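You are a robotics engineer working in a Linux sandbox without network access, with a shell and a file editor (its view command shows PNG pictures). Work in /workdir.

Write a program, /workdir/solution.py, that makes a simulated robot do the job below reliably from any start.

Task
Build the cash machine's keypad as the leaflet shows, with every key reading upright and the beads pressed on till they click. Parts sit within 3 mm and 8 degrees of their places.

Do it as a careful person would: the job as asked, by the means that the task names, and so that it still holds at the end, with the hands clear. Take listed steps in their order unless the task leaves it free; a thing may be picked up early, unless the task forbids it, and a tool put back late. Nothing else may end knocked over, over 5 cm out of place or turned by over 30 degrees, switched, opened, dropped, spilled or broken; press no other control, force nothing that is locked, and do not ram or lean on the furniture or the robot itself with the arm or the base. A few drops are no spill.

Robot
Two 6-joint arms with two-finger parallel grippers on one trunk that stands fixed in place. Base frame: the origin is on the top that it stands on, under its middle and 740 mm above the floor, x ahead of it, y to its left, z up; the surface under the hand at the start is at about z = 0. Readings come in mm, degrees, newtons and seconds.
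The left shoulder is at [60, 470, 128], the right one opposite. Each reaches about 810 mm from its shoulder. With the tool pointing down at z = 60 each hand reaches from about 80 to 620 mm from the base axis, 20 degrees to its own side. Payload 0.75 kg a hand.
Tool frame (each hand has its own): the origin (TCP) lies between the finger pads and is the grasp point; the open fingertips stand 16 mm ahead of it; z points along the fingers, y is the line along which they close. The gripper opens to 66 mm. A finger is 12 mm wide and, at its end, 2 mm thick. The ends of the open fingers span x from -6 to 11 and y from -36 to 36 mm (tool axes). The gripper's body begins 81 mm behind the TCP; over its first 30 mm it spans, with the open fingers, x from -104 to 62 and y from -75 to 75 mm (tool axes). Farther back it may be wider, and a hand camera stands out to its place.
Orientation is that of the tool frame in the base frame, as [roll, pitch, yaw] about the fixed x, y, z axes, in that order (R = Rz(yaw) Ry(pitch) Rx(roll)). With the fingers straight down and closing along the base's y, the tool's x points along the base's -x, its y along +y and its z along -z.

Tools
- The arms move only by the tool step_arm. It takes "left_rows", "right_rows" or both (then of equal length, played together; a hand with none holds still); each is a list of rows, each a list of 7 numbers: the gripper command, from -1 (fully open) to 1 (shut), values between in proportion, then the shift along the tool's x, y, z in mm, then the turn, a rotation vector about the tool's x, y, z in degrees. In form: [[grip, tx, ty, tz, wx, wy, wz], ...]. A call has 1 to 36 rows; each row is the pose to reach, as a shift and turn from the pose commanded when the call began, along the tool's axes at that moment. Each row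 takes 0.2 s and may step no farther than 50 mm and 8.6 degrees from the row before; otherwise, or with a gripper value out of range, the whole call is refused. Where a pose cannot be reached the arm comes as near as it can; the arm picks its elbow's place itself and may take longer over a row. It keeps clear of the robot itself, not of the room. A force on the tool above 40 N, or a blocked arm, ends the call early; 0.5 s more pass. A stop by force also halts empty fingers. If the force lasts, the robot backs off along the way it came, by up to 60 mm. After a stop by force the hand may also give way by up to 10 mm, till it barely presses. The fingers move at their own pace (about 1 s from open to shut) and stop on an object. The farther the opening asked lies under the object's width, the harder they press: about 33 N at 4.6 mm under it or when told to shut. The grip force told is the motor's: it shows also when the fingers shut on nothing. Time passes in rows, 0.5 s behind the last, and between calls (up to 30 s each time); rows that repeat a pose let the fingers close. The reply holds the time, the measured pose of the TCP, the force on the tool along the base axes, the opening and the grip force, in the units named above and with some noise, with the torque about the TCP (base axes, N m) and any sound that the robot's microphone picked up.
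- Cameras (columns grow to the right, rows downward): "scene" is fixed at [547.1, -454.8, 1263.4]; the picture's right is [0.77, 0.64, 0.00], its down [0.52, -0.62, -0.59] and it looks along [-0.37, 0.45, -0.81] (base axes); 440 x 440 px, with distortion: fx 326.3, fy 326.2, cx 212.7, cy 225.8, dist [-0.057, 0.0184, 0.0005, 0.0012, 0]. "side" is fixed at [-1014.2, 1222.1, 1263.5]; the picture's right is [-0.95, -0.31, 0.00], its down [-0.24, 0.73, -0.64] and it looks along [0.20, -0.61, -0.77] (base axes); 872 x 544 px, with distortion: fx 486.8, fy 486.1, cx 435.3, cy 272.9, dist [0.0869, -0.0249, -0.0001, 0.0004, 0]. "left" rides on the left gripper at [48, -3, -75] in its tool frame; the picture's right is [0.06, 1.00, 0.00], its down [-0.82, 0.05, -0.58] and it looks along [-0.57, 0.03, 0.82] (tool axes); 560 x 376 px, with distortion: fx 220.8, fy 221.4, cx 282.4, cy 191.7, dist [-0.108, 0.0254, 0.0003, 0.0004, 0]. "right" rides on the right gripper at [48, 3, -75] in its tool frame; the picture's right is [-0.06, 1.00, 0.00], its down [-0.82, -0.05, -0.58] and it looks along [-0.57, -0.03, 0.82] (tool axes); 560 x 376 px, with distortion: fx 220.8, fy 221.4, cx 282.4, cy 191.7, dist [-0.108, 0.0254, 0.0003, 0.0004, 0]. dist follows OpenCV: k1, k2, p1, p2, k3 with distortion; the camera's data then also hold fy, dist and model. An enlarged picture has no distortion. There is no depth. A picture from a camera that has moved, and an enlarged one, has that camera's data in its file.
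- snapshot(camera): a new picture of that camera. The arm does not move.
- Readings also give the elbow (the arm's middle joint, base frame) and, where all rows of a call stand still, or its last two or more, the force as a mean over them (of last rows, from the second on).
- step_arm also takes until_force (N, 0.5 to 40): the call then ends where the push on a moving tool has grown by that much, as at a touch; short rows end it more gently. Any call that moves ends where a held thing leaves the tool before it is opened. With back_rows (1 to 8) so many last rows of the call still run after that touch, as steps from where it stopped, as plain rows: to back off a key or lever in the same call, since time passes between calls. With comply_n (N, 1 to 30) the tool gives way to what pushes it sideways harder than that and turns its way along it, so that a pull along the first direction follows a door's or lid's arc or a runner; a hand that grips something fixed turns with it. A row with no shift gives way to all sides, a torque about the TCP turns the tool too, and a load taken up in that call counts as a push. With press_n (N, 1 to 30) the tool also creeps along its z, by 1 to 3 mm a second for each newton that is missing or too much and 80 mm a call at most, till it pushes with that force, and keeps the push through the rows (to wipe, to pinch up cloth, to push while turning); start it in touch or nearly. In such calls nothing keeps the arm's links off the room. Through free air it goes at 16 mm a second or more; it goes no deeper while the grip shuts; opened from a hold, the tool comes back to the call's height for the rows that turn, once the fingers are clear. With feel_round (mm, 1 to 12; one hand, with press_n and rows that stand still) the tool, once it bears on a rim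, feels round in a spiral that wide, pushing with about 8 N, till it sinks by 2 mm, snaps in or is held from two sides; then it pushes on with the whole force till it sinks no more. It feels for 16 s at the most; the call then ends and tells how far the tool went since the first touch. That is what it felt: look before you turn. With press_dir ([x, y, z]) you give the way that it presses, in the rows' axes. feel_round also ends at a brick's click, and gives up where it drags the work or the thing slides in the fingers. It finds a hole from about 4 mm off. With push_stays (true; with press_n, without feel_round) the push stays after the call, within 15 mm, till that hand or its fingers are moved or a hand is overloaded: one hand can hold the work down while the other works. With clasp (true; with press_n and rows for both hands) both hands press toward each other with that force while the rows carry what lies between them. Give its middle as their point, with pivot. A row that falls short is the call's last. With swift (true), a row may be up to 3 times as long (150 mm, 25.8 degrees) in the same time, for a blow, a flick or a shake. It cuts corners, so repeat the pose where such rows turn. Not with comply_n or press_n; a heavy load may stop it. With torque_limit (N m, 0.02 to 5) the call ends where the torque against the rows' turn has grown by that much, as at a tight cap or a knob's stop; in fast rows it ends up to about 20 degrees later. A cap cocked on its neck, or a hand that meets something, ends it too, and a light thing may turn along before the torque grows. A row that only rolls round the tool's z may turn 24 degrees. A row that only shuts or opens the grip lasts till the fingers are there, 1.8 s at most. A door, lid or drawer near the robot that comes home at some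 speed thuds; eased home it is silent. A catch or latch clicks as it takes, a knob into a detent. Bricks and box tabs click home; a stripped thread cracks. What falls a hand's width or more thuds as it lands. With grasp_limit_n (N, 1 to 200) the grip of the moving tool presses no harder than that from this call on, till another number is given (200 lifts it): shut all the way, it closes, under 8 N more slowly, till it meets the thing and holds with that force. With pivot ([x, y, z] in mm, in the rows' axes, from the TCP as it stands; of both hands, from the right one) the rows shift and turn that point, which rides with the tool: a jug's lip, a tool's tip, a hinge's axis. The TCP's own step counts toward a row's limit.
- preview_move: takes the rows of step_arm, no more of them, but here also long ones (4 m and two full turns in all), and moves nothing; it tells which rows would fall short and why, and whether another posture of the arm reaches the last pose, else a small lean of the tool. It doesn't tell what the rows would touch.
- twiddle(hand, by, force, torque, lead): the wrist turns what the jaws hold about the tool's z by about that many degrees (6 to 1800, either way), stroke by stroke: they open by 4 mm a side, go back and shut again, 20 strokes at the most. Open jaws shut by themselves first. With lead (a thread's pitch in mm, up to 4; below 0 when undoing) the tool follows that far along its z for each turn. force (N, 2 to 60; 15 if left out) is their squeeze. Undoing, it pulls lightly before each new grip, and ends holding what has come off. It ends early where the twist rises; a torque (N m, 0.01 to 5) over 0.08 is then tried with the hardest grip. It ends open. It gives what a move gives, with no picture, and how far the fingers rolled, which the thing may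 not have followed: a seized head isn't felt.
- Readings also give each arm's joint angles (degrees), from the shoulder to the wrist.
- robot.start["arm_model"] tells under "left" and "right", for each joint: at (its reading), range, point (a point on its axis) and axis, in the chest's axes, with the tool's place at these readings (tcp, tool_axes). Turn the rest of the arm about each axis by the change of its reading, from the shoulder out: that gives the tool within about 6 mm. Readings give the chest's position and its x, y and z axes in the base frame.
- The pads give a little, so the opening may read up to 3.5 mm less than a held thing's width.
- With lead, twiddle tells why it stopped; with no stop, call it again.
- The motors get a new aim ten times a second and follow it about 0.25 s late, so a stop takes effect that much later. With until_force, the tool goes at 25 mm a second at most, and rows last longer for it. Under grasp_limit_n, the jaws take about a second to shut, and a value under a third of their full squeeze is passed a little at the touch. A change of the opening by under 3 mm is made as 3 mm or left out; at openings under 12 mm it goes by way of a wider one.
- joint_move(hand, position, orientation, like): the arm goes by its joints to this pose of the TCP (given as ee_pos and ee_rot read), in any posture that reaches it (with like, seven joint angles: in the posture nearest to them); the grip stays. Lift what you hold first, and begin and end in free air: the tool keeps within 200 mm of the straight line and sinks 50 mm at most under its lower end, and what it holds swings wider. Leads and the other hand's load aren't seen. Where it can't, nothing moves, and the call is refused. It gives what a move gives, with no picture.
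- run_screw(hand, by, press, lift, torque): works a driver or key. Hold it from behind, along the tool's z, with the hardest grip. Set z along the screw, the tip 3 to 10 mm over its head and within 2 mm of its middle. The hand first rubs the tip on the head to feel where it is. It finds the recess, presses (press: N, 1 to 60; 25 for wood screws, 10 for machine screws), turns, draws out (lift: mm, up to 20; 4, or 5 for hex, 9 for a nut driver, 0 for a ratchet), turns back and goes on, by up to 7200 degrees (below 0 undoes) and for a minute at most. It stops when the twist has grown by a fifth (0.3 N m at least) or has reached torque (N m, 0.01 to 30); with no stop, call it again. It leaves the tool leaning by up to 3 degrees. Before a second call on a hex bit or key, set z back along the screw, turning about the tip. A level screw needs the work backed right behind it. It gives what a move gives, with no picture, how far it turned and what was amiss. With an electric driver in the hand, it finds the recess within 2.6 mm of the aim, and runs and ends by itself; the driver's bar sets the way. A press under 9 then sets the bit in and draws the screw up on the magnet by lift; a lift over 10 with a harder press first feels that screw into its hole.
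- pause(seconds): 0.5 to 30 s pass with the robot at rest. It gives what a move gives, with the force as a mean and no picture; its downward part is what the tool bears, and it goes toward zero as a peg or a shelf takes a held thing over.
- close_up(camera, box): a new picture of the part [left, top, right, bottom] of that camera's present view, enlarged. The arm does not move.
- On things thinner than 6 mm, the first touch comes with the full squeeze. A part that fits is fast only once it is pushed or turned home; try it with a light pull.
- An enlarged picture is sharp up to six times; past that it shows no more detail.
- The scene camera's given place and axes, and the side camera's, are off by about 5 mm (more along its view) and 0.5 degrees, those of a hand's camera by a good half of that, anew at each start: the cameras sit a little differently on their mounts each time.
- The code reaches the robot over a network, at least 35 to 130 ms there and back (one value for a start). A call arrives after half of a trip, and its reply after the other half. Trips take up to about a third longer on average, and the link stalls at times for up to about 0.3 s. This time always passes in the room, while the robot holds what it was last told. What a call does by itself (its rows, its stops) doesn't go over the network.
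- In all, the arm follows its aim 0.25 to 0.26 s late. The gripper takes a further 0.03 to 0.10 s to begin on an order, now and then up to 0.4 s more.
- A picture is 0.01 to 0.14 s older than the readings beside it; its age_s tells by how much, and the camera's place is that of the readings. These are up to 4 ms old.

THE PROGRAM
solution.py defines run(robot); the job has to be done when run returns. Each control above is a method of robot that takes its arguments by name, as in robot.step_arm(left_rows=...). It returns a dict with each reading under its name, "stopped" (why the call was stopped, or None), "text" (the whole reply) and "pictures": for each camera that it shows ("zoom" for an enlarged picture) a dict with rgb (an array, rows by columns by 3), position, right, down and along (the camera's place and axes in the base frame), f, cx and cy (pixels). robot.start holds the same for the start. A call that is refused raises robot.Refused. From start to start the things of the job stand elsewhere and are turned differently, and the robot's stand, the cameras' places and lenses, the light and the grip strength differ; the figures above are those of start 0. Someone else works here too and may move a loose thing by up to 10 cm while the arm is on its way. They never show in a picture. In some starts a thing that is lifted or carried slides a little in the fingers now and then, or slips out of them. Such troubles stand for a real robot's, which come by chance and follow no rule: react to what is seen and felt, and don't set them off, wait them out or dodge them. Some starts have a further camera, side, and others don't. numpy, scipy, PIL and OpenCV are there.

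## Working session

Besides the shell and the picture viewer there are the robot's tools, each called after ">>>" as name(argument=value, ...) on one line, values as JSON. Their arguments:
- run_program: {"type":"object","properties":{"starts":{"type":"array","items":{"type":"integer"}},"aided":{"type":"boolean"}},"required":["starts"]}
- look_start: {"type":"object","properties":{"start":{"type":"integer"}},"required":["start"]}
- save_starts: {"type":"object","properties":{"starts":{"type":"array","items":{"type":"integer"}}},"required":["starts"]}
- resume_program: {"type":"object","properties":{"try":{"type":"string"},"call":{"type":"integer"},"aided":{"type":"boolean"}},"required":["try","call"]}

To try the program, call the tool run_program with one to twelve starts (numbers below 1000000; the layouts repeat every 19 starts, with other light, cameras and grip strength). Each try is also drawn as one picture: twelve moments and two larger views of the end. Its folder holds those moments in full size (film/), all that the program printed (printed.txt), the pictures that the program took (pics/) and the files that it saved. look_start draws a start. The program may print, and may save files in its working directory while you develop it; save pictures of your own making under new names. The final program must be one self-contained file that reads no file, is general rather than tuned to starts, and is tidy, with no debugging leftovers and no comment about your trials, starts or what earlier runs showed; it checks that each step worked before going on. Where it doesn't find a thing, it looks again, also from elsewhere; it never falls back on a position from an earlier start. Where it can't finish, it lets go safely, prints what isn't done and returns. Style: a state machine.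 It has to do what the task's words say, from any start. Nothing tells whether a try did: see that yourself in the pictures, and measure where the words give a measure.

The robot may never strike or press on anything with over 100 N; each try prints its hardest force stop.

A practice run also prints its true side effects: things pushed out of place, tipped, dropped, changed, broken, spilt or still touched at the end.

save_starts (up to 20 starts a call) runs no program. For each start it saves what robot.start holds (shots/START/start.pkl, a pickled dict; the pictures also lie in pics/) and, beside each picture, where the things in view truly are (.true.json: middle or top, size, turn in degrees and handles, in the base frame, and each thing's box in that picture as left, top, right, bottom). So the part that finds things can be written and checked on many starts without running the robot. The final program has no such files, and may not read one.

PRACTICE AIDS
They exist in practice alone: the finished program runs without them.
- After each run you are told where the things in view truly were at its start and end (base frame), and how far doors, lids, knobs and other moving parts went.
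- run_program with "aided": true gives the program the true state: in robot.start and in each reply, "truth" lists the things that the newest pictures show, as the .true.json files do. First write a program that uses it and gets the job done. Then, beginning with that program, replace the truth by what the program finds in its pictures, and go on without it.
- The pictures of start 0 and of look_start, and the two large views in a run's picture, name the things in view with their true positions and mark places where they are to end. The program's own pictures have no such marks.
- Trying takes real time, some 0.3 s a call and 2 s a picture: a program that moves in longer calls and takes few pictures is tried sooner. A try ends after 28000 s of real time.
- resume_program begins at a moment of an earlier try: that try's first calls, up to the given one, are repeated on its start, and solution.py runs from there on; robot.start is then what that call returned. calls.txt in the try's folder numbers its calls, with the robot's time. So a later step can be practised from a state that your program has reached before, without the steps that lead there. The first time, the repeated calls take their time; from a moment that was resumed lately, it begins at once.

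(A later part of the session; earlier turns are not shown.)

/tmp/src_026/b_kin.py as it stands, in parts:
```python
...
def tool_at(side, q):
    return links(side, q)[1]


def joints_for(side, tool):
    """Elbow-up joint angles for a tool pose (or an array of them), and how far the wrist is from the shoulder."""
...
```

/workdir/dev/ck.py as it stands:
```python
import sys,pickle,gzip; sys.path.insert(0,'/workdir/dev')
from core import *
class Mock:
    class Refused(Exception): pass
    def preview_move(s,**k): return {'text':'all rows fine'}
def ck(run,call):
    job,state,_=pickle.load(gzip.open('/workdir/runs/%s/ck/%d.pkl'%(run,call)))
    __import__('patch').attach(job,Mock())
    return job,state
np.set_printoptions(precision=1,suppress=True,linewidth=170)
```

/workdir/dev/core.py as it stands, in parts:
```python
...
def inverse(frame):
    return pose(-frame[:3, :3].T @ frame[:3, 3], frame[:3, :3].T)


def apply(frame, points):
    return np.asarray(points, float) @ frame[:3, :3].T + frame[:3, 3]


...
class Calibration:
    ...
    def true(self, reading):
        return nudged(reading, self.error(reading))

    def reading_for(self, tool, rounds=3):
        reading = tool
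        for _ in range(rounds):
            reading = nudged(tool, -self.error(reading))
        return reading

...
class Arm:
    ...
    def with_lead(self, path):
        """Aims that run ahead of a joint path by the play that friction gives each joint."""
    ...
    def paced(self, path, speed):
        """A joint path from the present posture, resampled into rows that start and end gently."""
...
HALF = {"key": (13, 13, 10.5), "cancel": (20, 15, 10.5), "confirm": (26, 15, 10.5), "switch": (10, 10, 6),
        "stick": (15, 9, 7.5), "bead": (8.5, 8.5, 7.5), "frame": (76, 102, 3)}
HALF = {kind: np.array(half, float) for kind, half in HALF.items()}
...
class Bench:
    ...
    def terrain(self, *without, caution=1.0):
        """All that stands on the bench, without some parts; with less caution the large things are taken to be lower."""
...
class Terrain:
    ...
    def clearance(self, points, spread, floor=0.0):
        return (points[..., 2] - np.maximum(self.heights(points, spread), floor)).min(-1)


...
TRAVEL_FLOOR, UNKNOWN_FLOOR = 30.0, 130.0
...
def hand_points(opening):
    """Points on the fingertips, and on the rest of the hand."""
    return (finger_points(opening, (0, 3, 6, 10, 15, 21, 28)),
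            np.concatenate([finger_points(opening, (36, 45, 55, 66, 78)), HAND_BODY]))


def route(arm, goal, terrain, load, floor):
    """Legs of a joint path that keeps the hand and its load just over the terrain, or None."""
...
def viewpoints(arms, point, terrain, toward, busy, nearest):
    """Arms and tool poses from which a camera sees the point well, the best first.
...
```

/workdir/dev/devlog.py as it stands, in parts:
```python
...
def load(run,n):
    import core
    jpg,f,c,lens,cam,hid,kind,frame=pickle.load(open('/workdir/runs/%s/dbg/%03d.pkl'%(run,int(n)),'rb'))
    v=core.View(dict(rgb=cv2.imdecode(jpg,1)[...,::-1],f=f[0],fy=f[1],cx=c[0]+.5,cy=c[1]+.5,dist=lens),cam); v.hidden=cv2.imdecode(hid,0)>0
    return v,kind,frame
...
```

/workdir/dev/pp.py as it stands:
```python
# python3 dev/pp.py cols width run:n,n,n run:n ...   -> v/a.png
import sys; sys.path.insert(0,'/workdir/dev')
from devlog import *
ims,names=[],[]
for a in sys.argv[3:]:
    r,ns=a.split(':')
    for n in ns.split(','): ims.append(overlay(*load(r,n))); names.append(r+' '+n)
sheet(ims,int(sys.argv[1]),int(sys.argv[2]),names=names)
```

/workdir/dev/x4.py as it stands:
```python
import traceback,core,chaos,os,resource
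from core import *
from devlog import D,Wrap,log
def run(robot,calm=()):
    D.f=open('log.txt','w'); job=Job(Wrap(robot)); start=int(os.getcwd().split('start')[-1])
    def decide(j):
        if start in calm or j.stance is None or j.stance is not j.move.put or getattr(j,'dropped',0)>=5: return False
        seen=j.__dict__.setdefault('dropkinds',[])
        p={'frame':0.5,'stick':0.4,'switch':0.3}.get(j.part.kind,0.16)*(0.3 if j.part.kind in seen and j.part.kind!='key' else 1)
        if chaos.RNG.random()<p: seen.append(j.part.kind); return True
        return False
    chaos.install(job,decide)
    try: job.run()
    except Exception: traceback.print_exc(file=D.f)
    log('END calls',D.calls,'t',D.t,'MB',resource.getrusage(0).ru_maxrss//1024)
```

```bash
cd /workdir; cat src/d_arm.py
```

```text
# ---------------------------------------------------------------- the hand's shape (tool frame)

TIP = 16.0
TIP_OFFSET = 2.5
FULL_OPENING = 66.0


def finger_section(back):
    """Least and greatest x, inner face and outer face of a finger, so far behind its tip."""
    return -min(5 + 0.36 * back, 30), 5 + 0.2 * back, 0.1 * back, 1.7 + 0.45 * back


def box_points(low, high, spacing):
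    """Points on the faces of a box."""
    ticks = [np.linspace(a, b, int((b - a) / spacing) + 2) for a, b in zip(low, high)]
    points = np.stack(np.meshgrid(*ticks), -1).reshape(-1, 3)
    return points[((points == low) | (points == high)).any(1)]


def finger_points(opening, backs):
    points = []
    for back in backs:
        low, high, inner, outer = finger_section(back)
        points += [(x, sign * (opening / 2 + y), TIP - back) for x in np.linspace(low, high, 5)
                   for y in (inner, (inner + outer) / 2, outer) for sign in (-1, 1)]
    return np.array(points)


HAND_BODY = np.concatenate([
    box_points((-28, -80, -105), (28, 80, -72), 18), box_points((28, -24, -100), (62, 24, -62), 18),
    box_points((-108, -24, -135), (-55, 24, -90), 18), box_points((-35, -40, -230), (35, 40, -105), 40)])


def finger_mask(view, mount, opening, margin=1.5):
    """Pixels of a hand camera that its own fingers hide."""
    height, width = view.shape
    pixels = np.stack(np.meshgrid(np.arange(1.5, width, 4), np.arange(1.5, height, 4)), -1)
    rays = (view.rays(pixels) @ mount[:3, :3].T).astype(np.float32)
    slopes = rays[..., :2] / np.maximum(rays[..., 2:], 0.02)
    mask = np.zeros(pixels.shape[:2], bool)
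    for back in np.r_[-margin, 0:20:1.0, 20:88:2.0]:
        low, high, inner, outer = finger_section(max(back, 0))
        x, y = np.moveaxis(mount[:2, 3] + slopes * (TIP - back - mount[2, 3]), -1, 0)
        across = np.abs(y) - opening / 2
        outer += 3 * max(back - 44, 0)
        mask |= (x > low - margin) & (x < high + margin) & (across > inner - margin) & (across < outer + margin)
    return cv2.resize(mask.astype(np.uint8), (width, height), interpolation=cv2.INTER_NEAREST) > 0


# ---------------------------------------------------------------- arms

class Calibration:
    """Kalman filter for how far a tool truly is from its reading; smooth in the arm's posture."""

    SPREAD = np.array([3.0] * 6 + [6.0] * 3 + [3.0] * 3 + [4.0] * 3 + [0.4] * 3 + [0.2] * 2 + [2.0] * 2 + [0.7] * 4)
    LOCAL = np.array([0.08, 0.08, 0.08, 0.5, 0.5, 0.5])

    def __init__(self, side):
        self.side = side
        self.state = np.zeros(len(self.SPREAD) + 6)
        self.covariance = np.diag(np.r_[self.SPREAD, self.LOCAL] ** 2)
        self.last = np.zeros(6)

    def _terms(self, reading):
        """Effect of each error source on the tool, the posture, and how much of the last local error holds."""
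        q = joints_for(self.side, reading)[0]
        joints, tool = links(self.side, q)
        place, axes = tool[:3, 3], tool[:3, :3]
        shoulder, elbow, wrist = joints[1][1], joints[2][1], joints[3][1]
        spin_axes = np.array([axis for axis, _ in joints] + list(axes.T) + [X, Y])
        pivots = np.array([point for _, point in joints] + [place] * 3 + [shoulder] * 2)
        spins = np.c_[spin_axes, np.radians(np.cross(spin_axes, place - pivots))]
        ways = np.concatenate([np.eye(3), axes.T, turn(Z * q[0]).T, unit(np.array([elbow - shoulder, wrist - elbow]))])
        slides = np.c_[np.zeros_like(ways), ways]
        load = (np.cross(0.6 * place + 0.4 * wrist - pivots[1:5], -Z) * spin_axes[1:5]).sum(1) / 300
        kept = math.exp(-norm((q - self.last) * [1, 1, 1, 1, 1, 0.4]) / 40)
        return np.concatenate([spins[:6], slides[:9], spins[6:], slides[9:], spins[1:5] * load[:, None]]).T, q, kept

    def error(self, reading):
        terms, _, kept = self._terms(reading)
        return terms @ self.state[:-6] + kept * self.state[-6:]

    def true(self, reading):
        return nudged(reading, self.error(reading))

    def reading_for(self, tool, rounds=3):
        reading = tool
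        for _ in range(rounds):
            reading = nudged(tool, -self.error(reading))
        return reading

    def doubt(self, reading):
        """Covariance of true(reading)."""
        terms, _, kept = self._terms(reading)
        design = np.c_[terms, kept * np.eye(6)]
        return design @ self.covariance @ design.T + np.diag(self.LOCAL ** 2 * (1 - kept ** 2))

    def loosen(self):
        self.covariance += np.diag(np.r_[0.3 * self.SPREAD, self.LOCAL] ** 2)

    def learn(self, reading, tool, covariance):
        terms, self.last, kept = self._terms(reading)
        fade = np.r_[np.ones(len(self.SPREAD)), np.full(6, kept)]
        self.state *= fade
        self.covariance *= np.outer(fade, fade)
        self.covariance[-6:, -6:] += np.diag(self.LOCAL ** 2 * (1 - kept ** 2) + (0.2 * self.LOCAL) ** 2)
        design = np.c_[terms, np.eye(6)]
        gain = self.covariance @ design.T @ np.linalg.inv(design @ self.covariance @ design.T + covariance)
        self.state += gain @ (step_to(tool, reading) - design @ self.state)
        self.covariance -= gain @ design @ self.covariance
        self.covariance = (self.covariance + self.covariance.T) / 2


def moved_covariance(covariance, offset):
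    """Covariance of a pose step, taken about a point so far from the one it was given for."""
    change = np.eye(6)
    change[3:, :3] = np.radians(np.cross(np.eye(3), offset)).T
    return change @ covariance @ change.T


class Trouble(Exception):
    """A step did not work out."""


class Link:
    """The robot's controls, with an ear for the beads: they snap when they go home and pop when they come off."""

    def __init__(self, robot):
        self.robot = robot
        self.clicked = False

    def call(self, control, **arguments):
        reply = getattr(self.robot, control)(**arguments)
        for sound in re.findall(r"snap|click|pop", " ".join(re.findall(r"heard:.*", reply["text"]))):
            self.clicked = sound != "pop"
        return reply


class Arm:
    """One arm with its gripper and camera. Poses are true ones unless they are called readings."""

    def __init__(self, link, side):
        self.link, self.side = link, side
        self.sign = 1 if side == "left" else -1
        self.calibration = Calibration(side)
        self.note(link.call("pause", seconds=1))
        self.aim = self.q.copy()
        self.grip = -1.0
        picture = link.call("snapshot", camera=side)["pictures"][side]
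        self.mount = shifted(inverse(self.reading) @ camera_pose(picture), -TIP_OFFSET * X)
        self.mounted = False
        self.lens = View(picture, np.eye(4))

    def note(self, reply):
        axes = Rotation.from_euler("xyz", reply[self.side + "_ee_rot"], degrees=True).as_matrix()
        self.reading = pose(reply[self.side + "_ee_pos"], axes)
        self.q = joints_for(self.side, self.reading)[0]
        self.opening = reply[self.side + "_gripper_width"]
        self.force = np.array(reply[self.side + "_ft_force"])
        self.given_mount = None

    @property
    def tool(self):
        return self.calibration.true(self.reading)

    def joints(self, tool, rounds=3):
        return joints_for(self.side, self.calibration.reading_for(tool, rounds))

    def room(self, tool):
        return room(self.side, *self.joints(tool))

    def rows(self, aims):
        origin = inverse(tool_at(self.side, self.aim))
        steps = [origin @ tool_at(self.side, q) for q in aims]
        return {self.side + "_rows": [[float(v) for v in (self.grip, *step[:3, 3], *turn_of(step))] for step in steps]}

    def clears_foot(self, tools):
        """Whether the robot lets the hand take these poses; it is asked if they lie near the arm's foot."""
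        if foot_room(self.side, np.array(tools)).min() > 25:
            return True
        path = [self.joints(tool)[0] for tool in tools]
        lead_in = list(np.linspace(self.aim, path[0], 5)[1:-1])
        text = self.link.call("preview_move", **self.rows(lead_in + path))["text"]
        return all(int(row) <= len(lead_in) for row in re.findall(r"\d+", text.split("(")[0]))

    def send(self, aims):
        """Plays joint aims as rows. Returns whether they were cut short."""
        for first in range(0, len(aims), 20):
            chunk = aims[first:first + 20]
            reply = self.link.call("step_arm", **self.rows(chunk))
            self.note(reply)
            self.aim = chunk[-1].copy()
            if reply["stopped"] or "out of reach" in reply["text"]:
                self.aim = self.q.copy()
                return True
        return False

    def with_lead(self, path):
        """Aims that run ahead of a joint path by the play that friction gives each joint."""
        play = np.array([0.13, 0.0, 0.3, 0.12, 0.2, 0.13])
        side, previous, aims = np.zeros(6), self.q, []
        for q in path:
            play[1] = 0.55 + 0.01 * max(q[1], 0)
            side = np.clip(side + (q - previous) / [0.05, 0.06, 0.07, 0.12, 0.12, 0.2], -1, 1)
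            aims.append(q + play * side)
            previous = q
        return aims

    def paced(self, path, speed):
        """A joint path from the present posture, resampled into rows that start and end gently."""
        path = np.array([self.q, *path])
        tools = [tool_at(self.side, q) for q in path]
        steps = np.array([step_to(b, a) for a, b in zip(tools, tools[1:])])
        rows = np.maximum(np.linalg.norm(steps[:, 3:], axis=1) / speed, np.linalg.norm(steps[:, :3], axis=1) / 5.8)
        marks = np.r_[0, np.cumsum(rows + 1e-6)]
        pace = np.ones(int(marks[-1]) + 2)
        pace[[0, -1]] = 0.5
        ticks = np.cumsum(pace) / pace.sum() * marks[-1]
        return list(np.array([np.interp(ticks, marks, column) for column in path.T]).T)

    def follow(self, path, speed, touching=False):
        """Runs a joint path and ends with every joint slack in its play. What is left of the way in free air
        tells how far the commanded pose has drifted."""
        aims = self.with_lead(self.paced(path, speed))
        if self.send(self.bridged(aims + [aims[-1], path[-1]])):
            raise Trouble("a move of the %s arm was cut short" % self.side)
        log('   err', self.side, int(touching), len(aims), 10 * (self.q - self.aim), step_to(self.reading, tool_at(self.side, self.aim))[3:])  #dbg
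        if not touching:
            self.aim += 0.35 * (self.q - self.aim)

    def bridged(self, aims):
        """The aims, led in from the present one if that lies far off, as after a push."""
        gap = step_to(tool_at(self.side, aims[0]), tool_at(self.side, self.aim))
        count = int(max(norm(gap[3:]) / 40, norm(gap[:3]) / 7)) + 1
        return [self.aim + (aims[0] - self.aim) * k / count for k in range(1, count)] + aims

    def line(self, goal):
        """Joint path of a straight move."""
        start, end = self.reading, self.calibration.reading_for(goal)
        step = step_to(end, start)
        count = int(max(norm(step[3:]) / 10, norm(step[:3]) / 5)) + 1
        return [joints_for(self.side, nudged(start, step * k / count))[0] for k in range(1, count + 1)]

    def slide(self, goal, speed=10.0, touching=False):
        self.follow(self.line(goal), speed, touching)

    def settle(self, goal, sideways=0.6, height=1.2, tries=4, speed=6.0):
        """Repeats short moves until the fingertips are at the goal, asking less as the tries run out."""
        for attempt in range(tries + 1):
            miss = step_to(goal @ pose(Z * TIP), self.tool @ pose(Z * TIP)) / (1 + (attempt / tries) ** 2)
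            if norm(miss[3:5]) < sideways and abs(miss[5]) < height and norm(miss[:3]) < 0.8:
                return True
            if attempt < tries:
                self.slide(goal, speed)
        return False

    def push(self, limit):
        """Leans straight down, harder step by step, until a click is heard or the force is at its limit.
        Then it eases off, but not so far that it could pull on what it holds."""
        joints, tool = links(self.side, self.q)
        give = np.array([np.cross(axis, apply(tool, Z * TIP) - point) @ -Z for axis, point in joints]) / JOINT_STIFFNESS
        start = self.aim
        for force in range(8, 60, 4):
            if self.link.clicked or self.send([start + force * give] * 3) or self.force[2] > limit:
                break
        log('   pushed', force, self.force, self.link.clicked, step_to(self.reading, tool))  #dbg
        self.send(list(np.linspace(self.aim, self.q + 7 * give, 4)[1:]))

    def set_opening(self, opening):
        self.grip = float(np.clip(1 - 2 * opening / FULL_OPENING, -1, 1))
        self.send([self.aim, self.aim])

    def open(self):
        if self.grip > -1:
            self.set_opening(FULL_OPENING)

    def picture(self, around=None, radius=0.0):
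        """A picture of the hand's camera; enlarged to a ball of that radius if a point is given."""
        if around is None:
            picture = self.link.call("snapshot", camera=self.side)["pictures"][self.side]
        else:
            self.lens.camera = self.tool @ self.mount
            height, width = self.lens.shape
            half = float(np.clip(radius * self.lens.scale(around), height / 12, height / 2 - 1))
            half = np.array([half * width / height, half])
            middle = np.clip(self.lens.project(around), half, np.array([width, height]) - half)
            box = [int(round(value)) for value in (*(middle - half), *(middle + half))]
            picture = self.link.call("close_up", camera=self.side, box=box)["pictures"]["zoom"]
        if self.given_mount is None:
            self.given_mount = inverse(self.reading) @ camera_pose(picture)
        self.reading = camera_pose(picture) @ inverse(self.given_mount)
        self.q = joints_for(self.side, self.reading)[0]
        view = View(picture, self.tool @ self.mount)
        view.hidden = finger_mask(view, self.mount, self.opening)
        return view
```

```bash
cd /workdir; python3 dev/pp.py 4 330 028_start3:87,88,89,260,261,262,264,265; sed -n 1236,1243p runs/028_start3/calls.txt; ls runs/028_start3/film; ls runs/028_start3/pics | sed -n 1,6p; ls runs/028_start3/pics | wc -l
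```

```text
1236 2034.2 s snapshot
1237 2034.5 s close_up
1238 2039.6 s step_arm
1239 2043.2 s step_arm
1240 2043.4 s snapshot
1241 2043.6 s close_up
1242 2048.6 s step_arm
1243 2053.2 s step_arm
00_0s.png
01_55s.png
02_152s.png
03_244s.png
04_386s.png
05_597s.png
06_924s.png
07_1143s.png
08_1413s.png
09_1746s.png
10_2392s.png
11_2766s.png
000_left.json
000_left.png
000_right.json
000_right.png
000_scene.json
000_scene.png
1596
```

View /workdir/v/a.png

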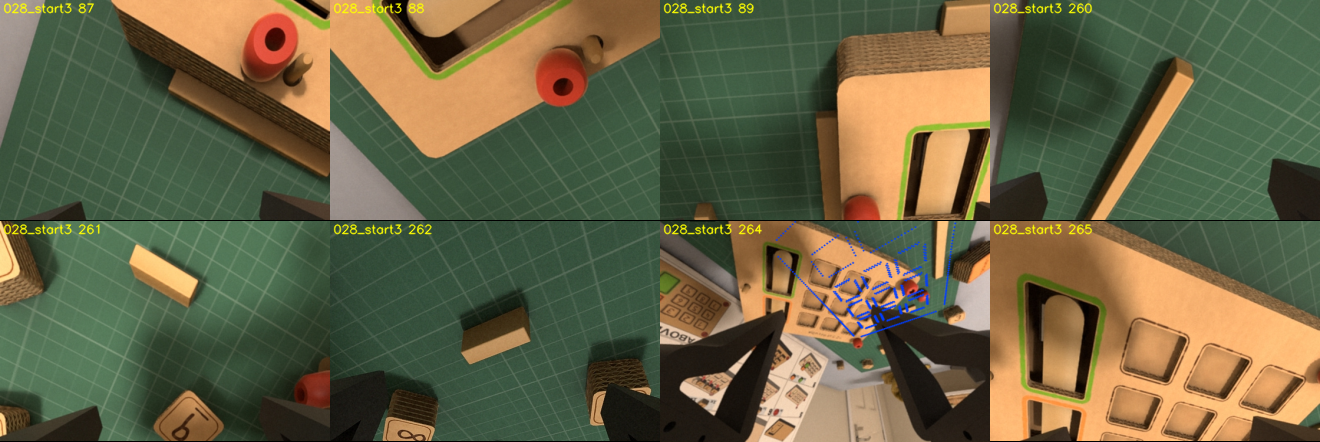

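```bash
cd /workdir/dev; cat > q26.py <<'E'
from ck import *
from devlog import load
job,_=ck('028_start3',1109)
arm=job.hands.arms[1]
v0,v1=load('028_start3',260)[0],load('028_start3',261)[0]
t0,t1=[v.camera@inverse(arm.mount) for v in (v0,v1)]
arm.reading=arm.calibration.reading_for(t0); arm.q=joints_for('right',arm.reading)[0]; arm.aim=arm.q.copy()
print(arm.q,t0[:3,3],t1[:3,3],arm.opening)
T=job.bench.terrain()
a,goal=next(viewpoints(job.hands.arms,np.array([382.,114,18]),T,None,arm,0)); print(a.side,goal[:3,3])
legs=route(arm,goal,T,np.zeros((0,3)),TRAVEL_FLOOR)
tips,body=hand_points(arm.opening)
for leg in legs:
    print('leg',len(leg))
    aims=arm.with_lead(arm.paced(leg,36.))
    for q in aims:
        t=arm.calibration.true(tool_at('right',q)); P=apply(t,np.r_[tips,body]); 
        on=(np.abs(apply(inverse(job.bench.base),P))[:,:2]<HALF['frame'][:2]).all(1)
        print(q,t[:3,3],'clear %.0f'%T.clearance(P,0),'lowest over keypad',P[on][P[on][:,2].argmin()] if on.any() else '')
E
python3 q26.py; cat ../src/b_kin.py
```

```text
[ -4.  -17.  137.9  16.   45.4 -47.5] [ 342.1 -454.5   90.7] [327.3  80.   62.1] 65.9
right [327.2  82.4  74.8]
leg 71
[ -2.7 -15.3 136.6  15.6  45.1 -49.2] [ 349.5 -450.2   89.4] clear 64 lowest over keypad 
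[ -0.6 -12.9 134.4  14.9  45.  -52.4] [ 360.3 -441.2   88.8] clear 63 lowest over keypad 
[  1.6 -10.6 132.2  14.2  45.  -55.4] [ 370.9 -431.4   88.1] clear 61 lowest over keypad 
[  3.7  -8.4 129.9  13.4  45.1 -58.4] [ 380.8 -420.8   87.4] clear 44 lowest over keypad 
[  5.9  -6.2 127.6  12.6  45.5 -61.3] [ 389.8 -409.3   86.6] clear 49 lowest over keypad 
[  8.1  -4.  125.2  11.7  45.8 -64.2] [ 399.  -397.1   86. ] clear 57 lowest over keypad 
[ 10.2  -1.9 122.8  10.8  46.1 -67.1] [ 408.  -384.1   85.4] clear 56 lowest over keypad 
[ 12.4   0.2 120.4   9.9  46.5 -69.9] [ 416.4 -370.4   84.8] clear 54 lowest over keypad 
[ 14.6   2.2 117.9   9.   47.  -72.7] [ 424.2 -356.    84.1] clear 53 lowest over keypad 
[ 16.8   4.2 115.4   8.   47.5 -75.5] [ 431.3 -340.8   83.4] clear 52 lowest over keypad 
[ 19.    6.2 112.8   7.1  48.1 -78.2] [ 437.8 -325.    82.6] clear 51 lowest over keypad 
[ 21.2   8.2 110.2   6.1  48.7 -81. ] [ 443.4 -308.5   81.9] clear 50 lowest over keypad 
[ 23.4  10.2 107.6   5.1  49.4 -83.7] [ 448.3 -291.3   81.2] clear 27 lowest over keypad [ 384.1 -205.9  175.7]
[ 25.7  12.1 104.9   4.1  50.2 -86.5] [ 452.3 -273.6   80.4] clear 26 lowest over keypad [ 384.2 -209.2  170.2]
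[ 27.9  14.1 102.2   3.1  51.  -89.3] [ 455.4 -255.4   79.7] clear 47 lowest over keypad [ 387.  -211.9  165.6]
[ 30.1  16.   99.5   2.1  51.8 -92.1] [ 457.5 -236.7   79. ] clear 46 lowest over keypad [ 384.  -197.9  162.9]
[ 32.4  17.9  96.7   1.1  52.7 -94.9] [ 458.6 -217.6   78.2] clear 46 lowest over keypad [ 390.1 -198.7  159.8]
[ 34.6  19.8  93.9   0.1  53.7 -97.7] [ 458.7 -198.1   77.5] clear 42 lowest over keypad [ 411.2 -208.9   95.5]
[  36.9   21.7   91.    -0.9   54.6 -100.5] [ 457.6 -178.3   76.7] clear 38 lowest over keypad [ 412.3 -201.6   75.6]
[  39.2   23.6   88.2   -1.9   55.7 -103.4] [ 455.5 -158.3   75.9] clear 37 lowest over keypad [ 406.4 -187.8   81.4]
[  41.5   25.5   85.3   -2.9   56.7 -106.2] [ 452.2 -138.    75.2] clear 36 lowest over keypad [ 412.  -169.5   73.9]
[  43.7   27.4   82.3   -3.8   57.8 -109.1] [ 447.7 -117.7   74.4] clear 35 lowest over keypad [ 410.7 -152.8   73.2]
[  46.    29.2   79.4   -4.8   58.9 -112.1] [442.1 -97.3  73.6] clear 29 lowest over keypad [ 408.5 -135.8   72.7]
[  48.4   31.1   76.3   -5.8   60.1 -115. ] [435.1 -77.   72.8] clear 29 lowest over keypad [ 410.2 -115.3   66.5]
[  50.7   33.    73.3   -6.7   61.3 -118. ] [427.  -56.8  72. ] clear 19 lowest over keypad [409.8 -94.4  61.3]
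[  53.    34.9   70.2   -7.7   62.5 -121. ] [417.6 -36.8  71.2] clear 11 lowest over keypad [411.7 -69.6  51.4]
[  55.4   36.8   67.1   -8.6   63.8 -124.1] [406.9 -17.1  70.4] clear 11 lowest over keypad [406.3 -49.   48.9]
[  57.7   38.4   63.    -9.5   66.3 -127.4] [395.1   2.3  77.5] clear 4 lowest over keypad [398.  -30.   56.8]
[  60.1   40.4   59.8  -10.4   67.6 -130.6] [381.9  21.2  76.3] clear 8 lowest over keypad [388.3 -11.2  56.5]
[  62.5   42.6   57.4  -11.5   67.8 -133.5] [367.5  39.5  67.9] clear 28 lowest over keypad [364.  -11.3  71.7]
[  64.9   44.6   54.1  -12.4   69.2 -136.7] [351.8  57.2  67. ] clear 35 lowest over keypad [341.5 -12.3  94.1]
[  67.3   46.6   50.6  -13.4   70.6 -140. ] [335.   74.2  66.1] clear 41 lowest over keypad [324.3 -10.3 114.7]
[  68.5   47.6   48.9  -13.8   71.4 -141.6] [326.2  82.4  65.7] clear 41 lowest over keypad [322.6 -11.5 125.3]

# ---------------------------------------------------------------- arm kinematics

SHOULDER = {"left": np.array([60.0, 470, 128]), "right": np.array([60.0, -470, 128])}
UPPER_ARM = np.array([60.0, 0, 300])
FOREARM = 300.0
HAND = 199.7
REACH = 597.0
JOINT_LOW = np.array([-120.0, -80, 5, -100, 12, -171])
JOINT_HIGH = np.array([120.0, 66, 165, 100, 122, 171])
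JOINT_STIFFNESS = np.array([5000.0, 5000, 6200, 3000, 3000, 3000])
WAIST_LIMIT = 75.0
FOOT_GUARD = np.array([(0.0, 0, 2, 124), (-76, 0, -141, 152), (0, 34, -51, 153), (0, -34, -51, 153)])
DOWN = np.diag([-1.0, 1, -1])
FLANGE = turn(Y * -90) @ DOWN


def links(side, q):
    """Axis and a point on it for each joint, and the tool's pose."""
    waist = turn(Z * q[0])
    elbow = SHOULDER[side] + waist @ turn(Y * q[1]) @ UPPER_ARM
    forearm = waist @ turn(Y * (q[1] + q[2] - 90))
    wrist = elbow + forearm[:, 0] * FOREARM
    rolled = forearm @ turn(X * q[3])
    axes = rolled @ turn(Y * q[4]) @ turn(X * q[5]) @ FLANGE
    joints = [(Z, SHOULDER[side]), (waist[:, 1], SHOULDER[side]), (waist[:, 1], elbow),
              (forearm[:, 0], wrist), (rolled[:, 1], wrist), (axes[:, 2], wrist)]
    return joints, pose(wrist + HAND * axes[:, 2], axes)


def tool_at(side, q):
    return links(side, q)[1]


def joints_for(side, tool):
    """Elbow-up joint angles for a tool pose (or an array of them), and how far the wrist is from the shoulder."""
    x, y, z = np.moveaxis(tool[..., :3, 3] - HAND * tool[..., :3, 2] - SHOULDER[side], -1, 0)
    upper, stretch = norm(UPPER_ARM), np.sqrt(x * x + y * y + z * z)
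    span = np.clip(stretch, 20.0, upper + FOREARM - 1e-3)
    waist, rise = np.arctan2(y, x), np.arctan2(z, np.hypot(x, y))
    at_shoulder = np.arccos((upper ** 2 + span ** 2 - FOREARM ** 2) / (2 * upper * span))
    pitch = np.arccos((FOREARM ** 2 + span ** 2 - upper ** 2) / (2 * FOREARM * span)) - rise
    shoulder = np.pi / 2 - rise - at_shoulder - math.atan2(UPPER_ARM[0], UPPER_ARM[2])
    rows = np.moveaxis(tool[..., :3, :3] @ FLANGE.T, (-2, -1), (0, 1))
    outward, across = np.cos(waist) * rows[0] + np.sin(waist) * rows[1], np.cos(waist) * rows[1] - np.sin(waist) * rows[0]
    along, up = np.cos(pitch) * outward - np.sin(pitch) * rows[2], np.sin(pitch) * outward + np.cos(pitch) * rows[2]
    angles = (waist, shoulder, pitch + np.pi / 2 - shoulder,
              np.arctan2(across[0], -up[0]), np.arccos(np.clip(along[0], -1, 1)), np.arctan2(along[1], along[2]))
    return np.degrees(np.stack(angles, -1)), stretch


def room(side, q, stretch):
    """Degrees (or the like) that postures keep from the arm's limits; negative beyond them."""
    joints = np.minimum(q - JOINT_LOW, JOINT_HIGH - q).min(-1)
    waist = WAIST_LIMIT + np.sign(SHOULDER[side][1]) * q[..., 0]
    return np.minimum(np.minimum(joints, waist), (REACH - stretch) / 3)


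def foot_room(side, tool):
    """Roughly how far hands keep from the zone that the robot guards round the arm's own foot."""
    foot = np.einsum("...ij,...i->...j", tool[..., :3, :3], (*SHOULDER[side][:2], 27) - tool[..., :3, 3])
    return (np.linalg.norm(foot[..., None, :] - FOOT_GUARD[:, :3], axis=-1) - FOOT_GUARD[:, 3]).min(-1)
```

```bash
cd /workdir; sed -n 200,240p runs/028_start6/log.txt | grep -vE "^   err|glance|TEXT" | cut -c1-170; echo; sed -n 345,440p runs/028_start2/log.txt | grep -vE "TEXT" | cut -c1-170
```

```text
   refit switch 0.94 1.00 0.98 [-0.2 1.6 -0.4 -0.2 0.8 0.1]
      pic 32 call 164
   in hand [1.7 -0.2 0.1 0.7 0.3 -0.1]
== SEAT switch call 164 t 237 cpu 31
CHAOS drop switch [254.6 -66.3 47.4]
TROUBLE chaos
== RECOVER switch call 168 t 242 cpu 31
   recover 0.00 [253.9 -66.1 47.2]
 identify [253.9 -66.0 42.0]
      pic 33 call 174
      pic 34 call 178
   shapes []
      pic 35 call 182
   shapes []
   fallen switch [0.7, 0.7, 0.7, 0.7, 0.69, 0.69]
   traced 0.70 1.00 [253.8 -66.2 20.0]
      pic 36 call 194
  found switch switch [253.8 -66.2 20.0] yaw -176.28 tilt 168.67
== CHOOSE switch call 194 t 286 cpu 41
NO MOVE switch [array([253.81288204, -66.16193868,  19.98160134])]
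== SURVEY switch call 194 t 286 cpu 43

== CHECK switch call 214 t 318 cpu 46
   glance right True [-0.0 -0.1 0.1 0.2 0.1 0.0] [64.0 20.0 92.0 -2.0 76.0 156.0]
   plate 0.90 0.36 [-0.1 -0.1 0.1 -0.0 0.0 -0.0]
      pic 43 call 216
   refit switch 0.99 1.00 0.98 [4.0 0.1 -0.1 0.7 1.5 0.1]
      pic 44 call 216
CHECK switch 0 [4.0 0.1 -0.1 0.7 1.5 0.1]
== CHOOSE switch call 216 t 318 cpu 46
 move stick left [229.3 111.1 15.5] cost 47.14 lean 0.00 0.03 gaps 7 7 caution 1.00
== PICK stick call 216 t 318 cpu 47
   err right 0 17 [-7.2 -4.7 4.2 9.0 -0.3 -4.8] [-2.0 -0.1 -0.3]
   err left 0 16 [1.5 3.8 -0.7 1.2 5.0 -0.4] [-0.1 2.3 -2.4]
   glance left True [-0.0 -0.0 0.0 0.0 0.1 -0.1] [-48.0 20.0 94.0 -1.0 67.0 35.0]
   refit stick 1.00 0.64 1.00 [0.0 0.0 0.1 -0.0 0.1 0.0]
      pic 45 call 221
   err left 0 4 [-0.6 4.7 -3.8 1.2 0.2 -0.6] [1.0 -1.2 -1.8]
   err left 0 4 [0.1 -8.2 -6.4 -0.4 10.6 3.2] [1.0 -1.2 9.1]
   err left 0 3 [0.1 -10.3 -3.0 -0.5 5.7 4.4] [1.0 -1.2 9.1]
   err left 0 3 [0.2 -11.2 -1.8 -0.3 3.9 4.4] [1.1 -1.1 9.2]
   err left 0 3 [0.5 -11.7 -1.0 -0.9 2.8 5.0] [1.1 -1.1 9.2]
   STOPPED stopped in row 5 (left hand): the force on the tool passed its limit at 41 N (the readings are from after the stop); the commanded pose is now the measured one
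TROUBLE a move of the left arm was cut short
== RECOVER stick call 227 t 340 cpu 47
   err left 0 6 [-0.2 2.4 2.8 0.5 -0.3 -1.7] [-1.1 1.2 -3.1]
== CHOOSE stick call 228 t 342 cpu 48
 move stick left [229.3 111.1 15.5] cost 47.25 lean 0.00 0.03 gaps 7 7 caution 1.00
== PICK stick call 228 t 342 cpu 48
   err left 0 33 [0.2 -0.7 -0.2 0.2 -2.2 -2.5] [0.8 -0.5 0.6]
   glance left True [-0.1 0.1 -0.0 -0.2 0.2 -0.1] [-47.0 18.0 96.0 -1.0 66.0 -144.0]
   refit stick 0.99 0.79 1.00 [0.0 0.0 0.0 0.0 -0.3 0.0]
      pic 46 call 233
   err left 0 4 [1.2 0.0 -0.1 -0.7 -0.9 -0.8] [0.7 0.2 0.0]
   err left 0 4 [0.8 -9.1 -5.2 -0.2 10.7 5.8] [1.0 -0.4 9.1]
   err left 0 3 [1.0 -10.2 -3.5 -0.7 7.8 5.3] [1.1 -0.5 9.1]
   err left 0 3 [1.3 -11.4 -1.4 -1.2 4.8 5.9] [1.2 -0.4 9.1]
   err left 0 3 [0.3 -11.7 -1.2 1.4 4.5 3.6] [1.2 -0.4 9.2]
   STOPPED stopped in row 5 (left hand): the force on the tool passed its limit at 40 N (the readings are from after the stop); the commanded pose is now the measured one
TROUBLE a move of the left arm was cut short
== RECOVER stick call 239 t 362 cpu 49
   err left 0 6 [0.2 2.5 2.3 -0.3 0.8 0.1] [-1.2 1.3 -2.9]
== CHOOSE stick call 240 t 364 cpu 49
 move stick left [429.3 -28.9 15.5] cost 50.00 lean -20.00 20.03 gaps 7 7 caution 1.00
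== PICK stick call 240 t 364 cpu 50
   err left 0 33 [2.1 0.5 0.5 -3.2 -3.4 5.0] [1.5 0.1 -0.2]
   glance left True [0.0 0.0 0.0 -0.1 0.2 -0.1] [-40.0 10.0 112.0 -20.0 45.0 56.0]
   refit stick 1.00 0.69 1.00 [0.0 0.0 -0.1 -0.0 0.4 0.0]
      pic 47 call 245
   err left 0 4 [1.3 0.7 0.7 -3.4 0.6 3.1] [-0.3 0.5 -0.7]
   err left 0 4 [5.6 -4.1 -4.4 -1.9 1.2 -1.6] [5.2 0.3 5.3]
   err left 0 3 [4.9 -3.9 -1.6 -0.9 -5.7 -2.2] [5.7 0.4 4.1]
   err left 0 3 [5.4 -2.8 -3.3 -1.2 -2.7 -1.7] [5.7 0.4 4.0]
   err left 0 3 [4.9 -2.8 -3.6 0.7 -2.4 -4.7] [5.6 0.4 4.0]
   err left 0 3 [5.4 -2.9 -3.1 -1.5 -2.5 -0.6] [5.5 0.4 4.0]
   err left 0 3 [5.0 -3.2 -2.8 -1.4 -2.7 1.8] [5.2 0.3 4.0]
   err left 0 3 [4.6 -3.2 -2.6 0.5 -3.1 -4.7] [5.2 0.5 3.8]
   at grasp [-0.5 -0.6 1.0 5.4 0.4 3.9]
   err left 0 3 [-2.7 7.3 2.7 -0.6 -1.0 2.9] [-3.4 0.3 -6.6]
   err left 0 2 [-3.1 6.9 1.1 3.1 3.6 3.1] [-3.8 0.8 -6.0]
   err left 0 4 [-2.7 0.2 2.4 0.7 2.0 3.4] [-3.2 0.1 -1.5]
   err left 0 2 [-3.2 0.0 2.4 1.4 1.4 0.5] [-3.2 -0.1 -1.4]
```

```bash
cd /workdir; python3 dev/pp.py 4 330 028_start2:45,46,47,48,49,50 028_start6:35,36; sed -n 440,470p runs/028_start2/log.txt | grep -vE "TEXT|^   err" | cut -c1-170; grep -n "found stick" -B8 runs/028_start2/log.txt | grep -vE "TEXT|  err"| cut -c1-170
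```

```text
   at grasp [0.2 0.4 -0.5 -3.2 -0.7 -0.9]
   shut 17.20 18
   plate 0.92 0.30 [0.0 -0.1 0.8 -4.0 2.9 0.6]
      pic 48 call 266
   glance left False [0.1 -0.7 -0.7 6.3 -1.4 0.7] [-42.0 13.0 112.0 -20.0 44.0 54.0]
   refit stick 0.99 0.67 0.99 [1.1 0.3 -1.4 -0.1 1.6 -1.0]
      pic 49 call 267
   in hand [0.6 0.9 1.2 1.7 0.2 -0.6]
== STAGE stick call 267 t 405 cpu 50
   glance left True [-0.4 0.1 -0.0 -0.9 -2.6 -0.7] [-53.0 45.0 58.0 -3.0 59.0 5.0]
   refit stick 0.95 0.67 0.99 [-0.4 -0.4 0.1 -0.5 0.9 0.5]
160-   glance left True [-0.0 0.1 0.1 -0.1 -0.2 -0.2] [-60.0 2.0 119.0 41.0 50.0 -86.0]
164-   glance left True [0.1 0.2 -0.0 0.0 0.3 0.0] [-37.0 26.0 82.0 -13.0 89.0 144.0]
165-   stick [0.87, 0.4, 0.45, 0.61]
166-      pic 24 call 111
167:  found stick stick [349.1 150.9 15.4] yaw -84.45 tilt 0.03
```

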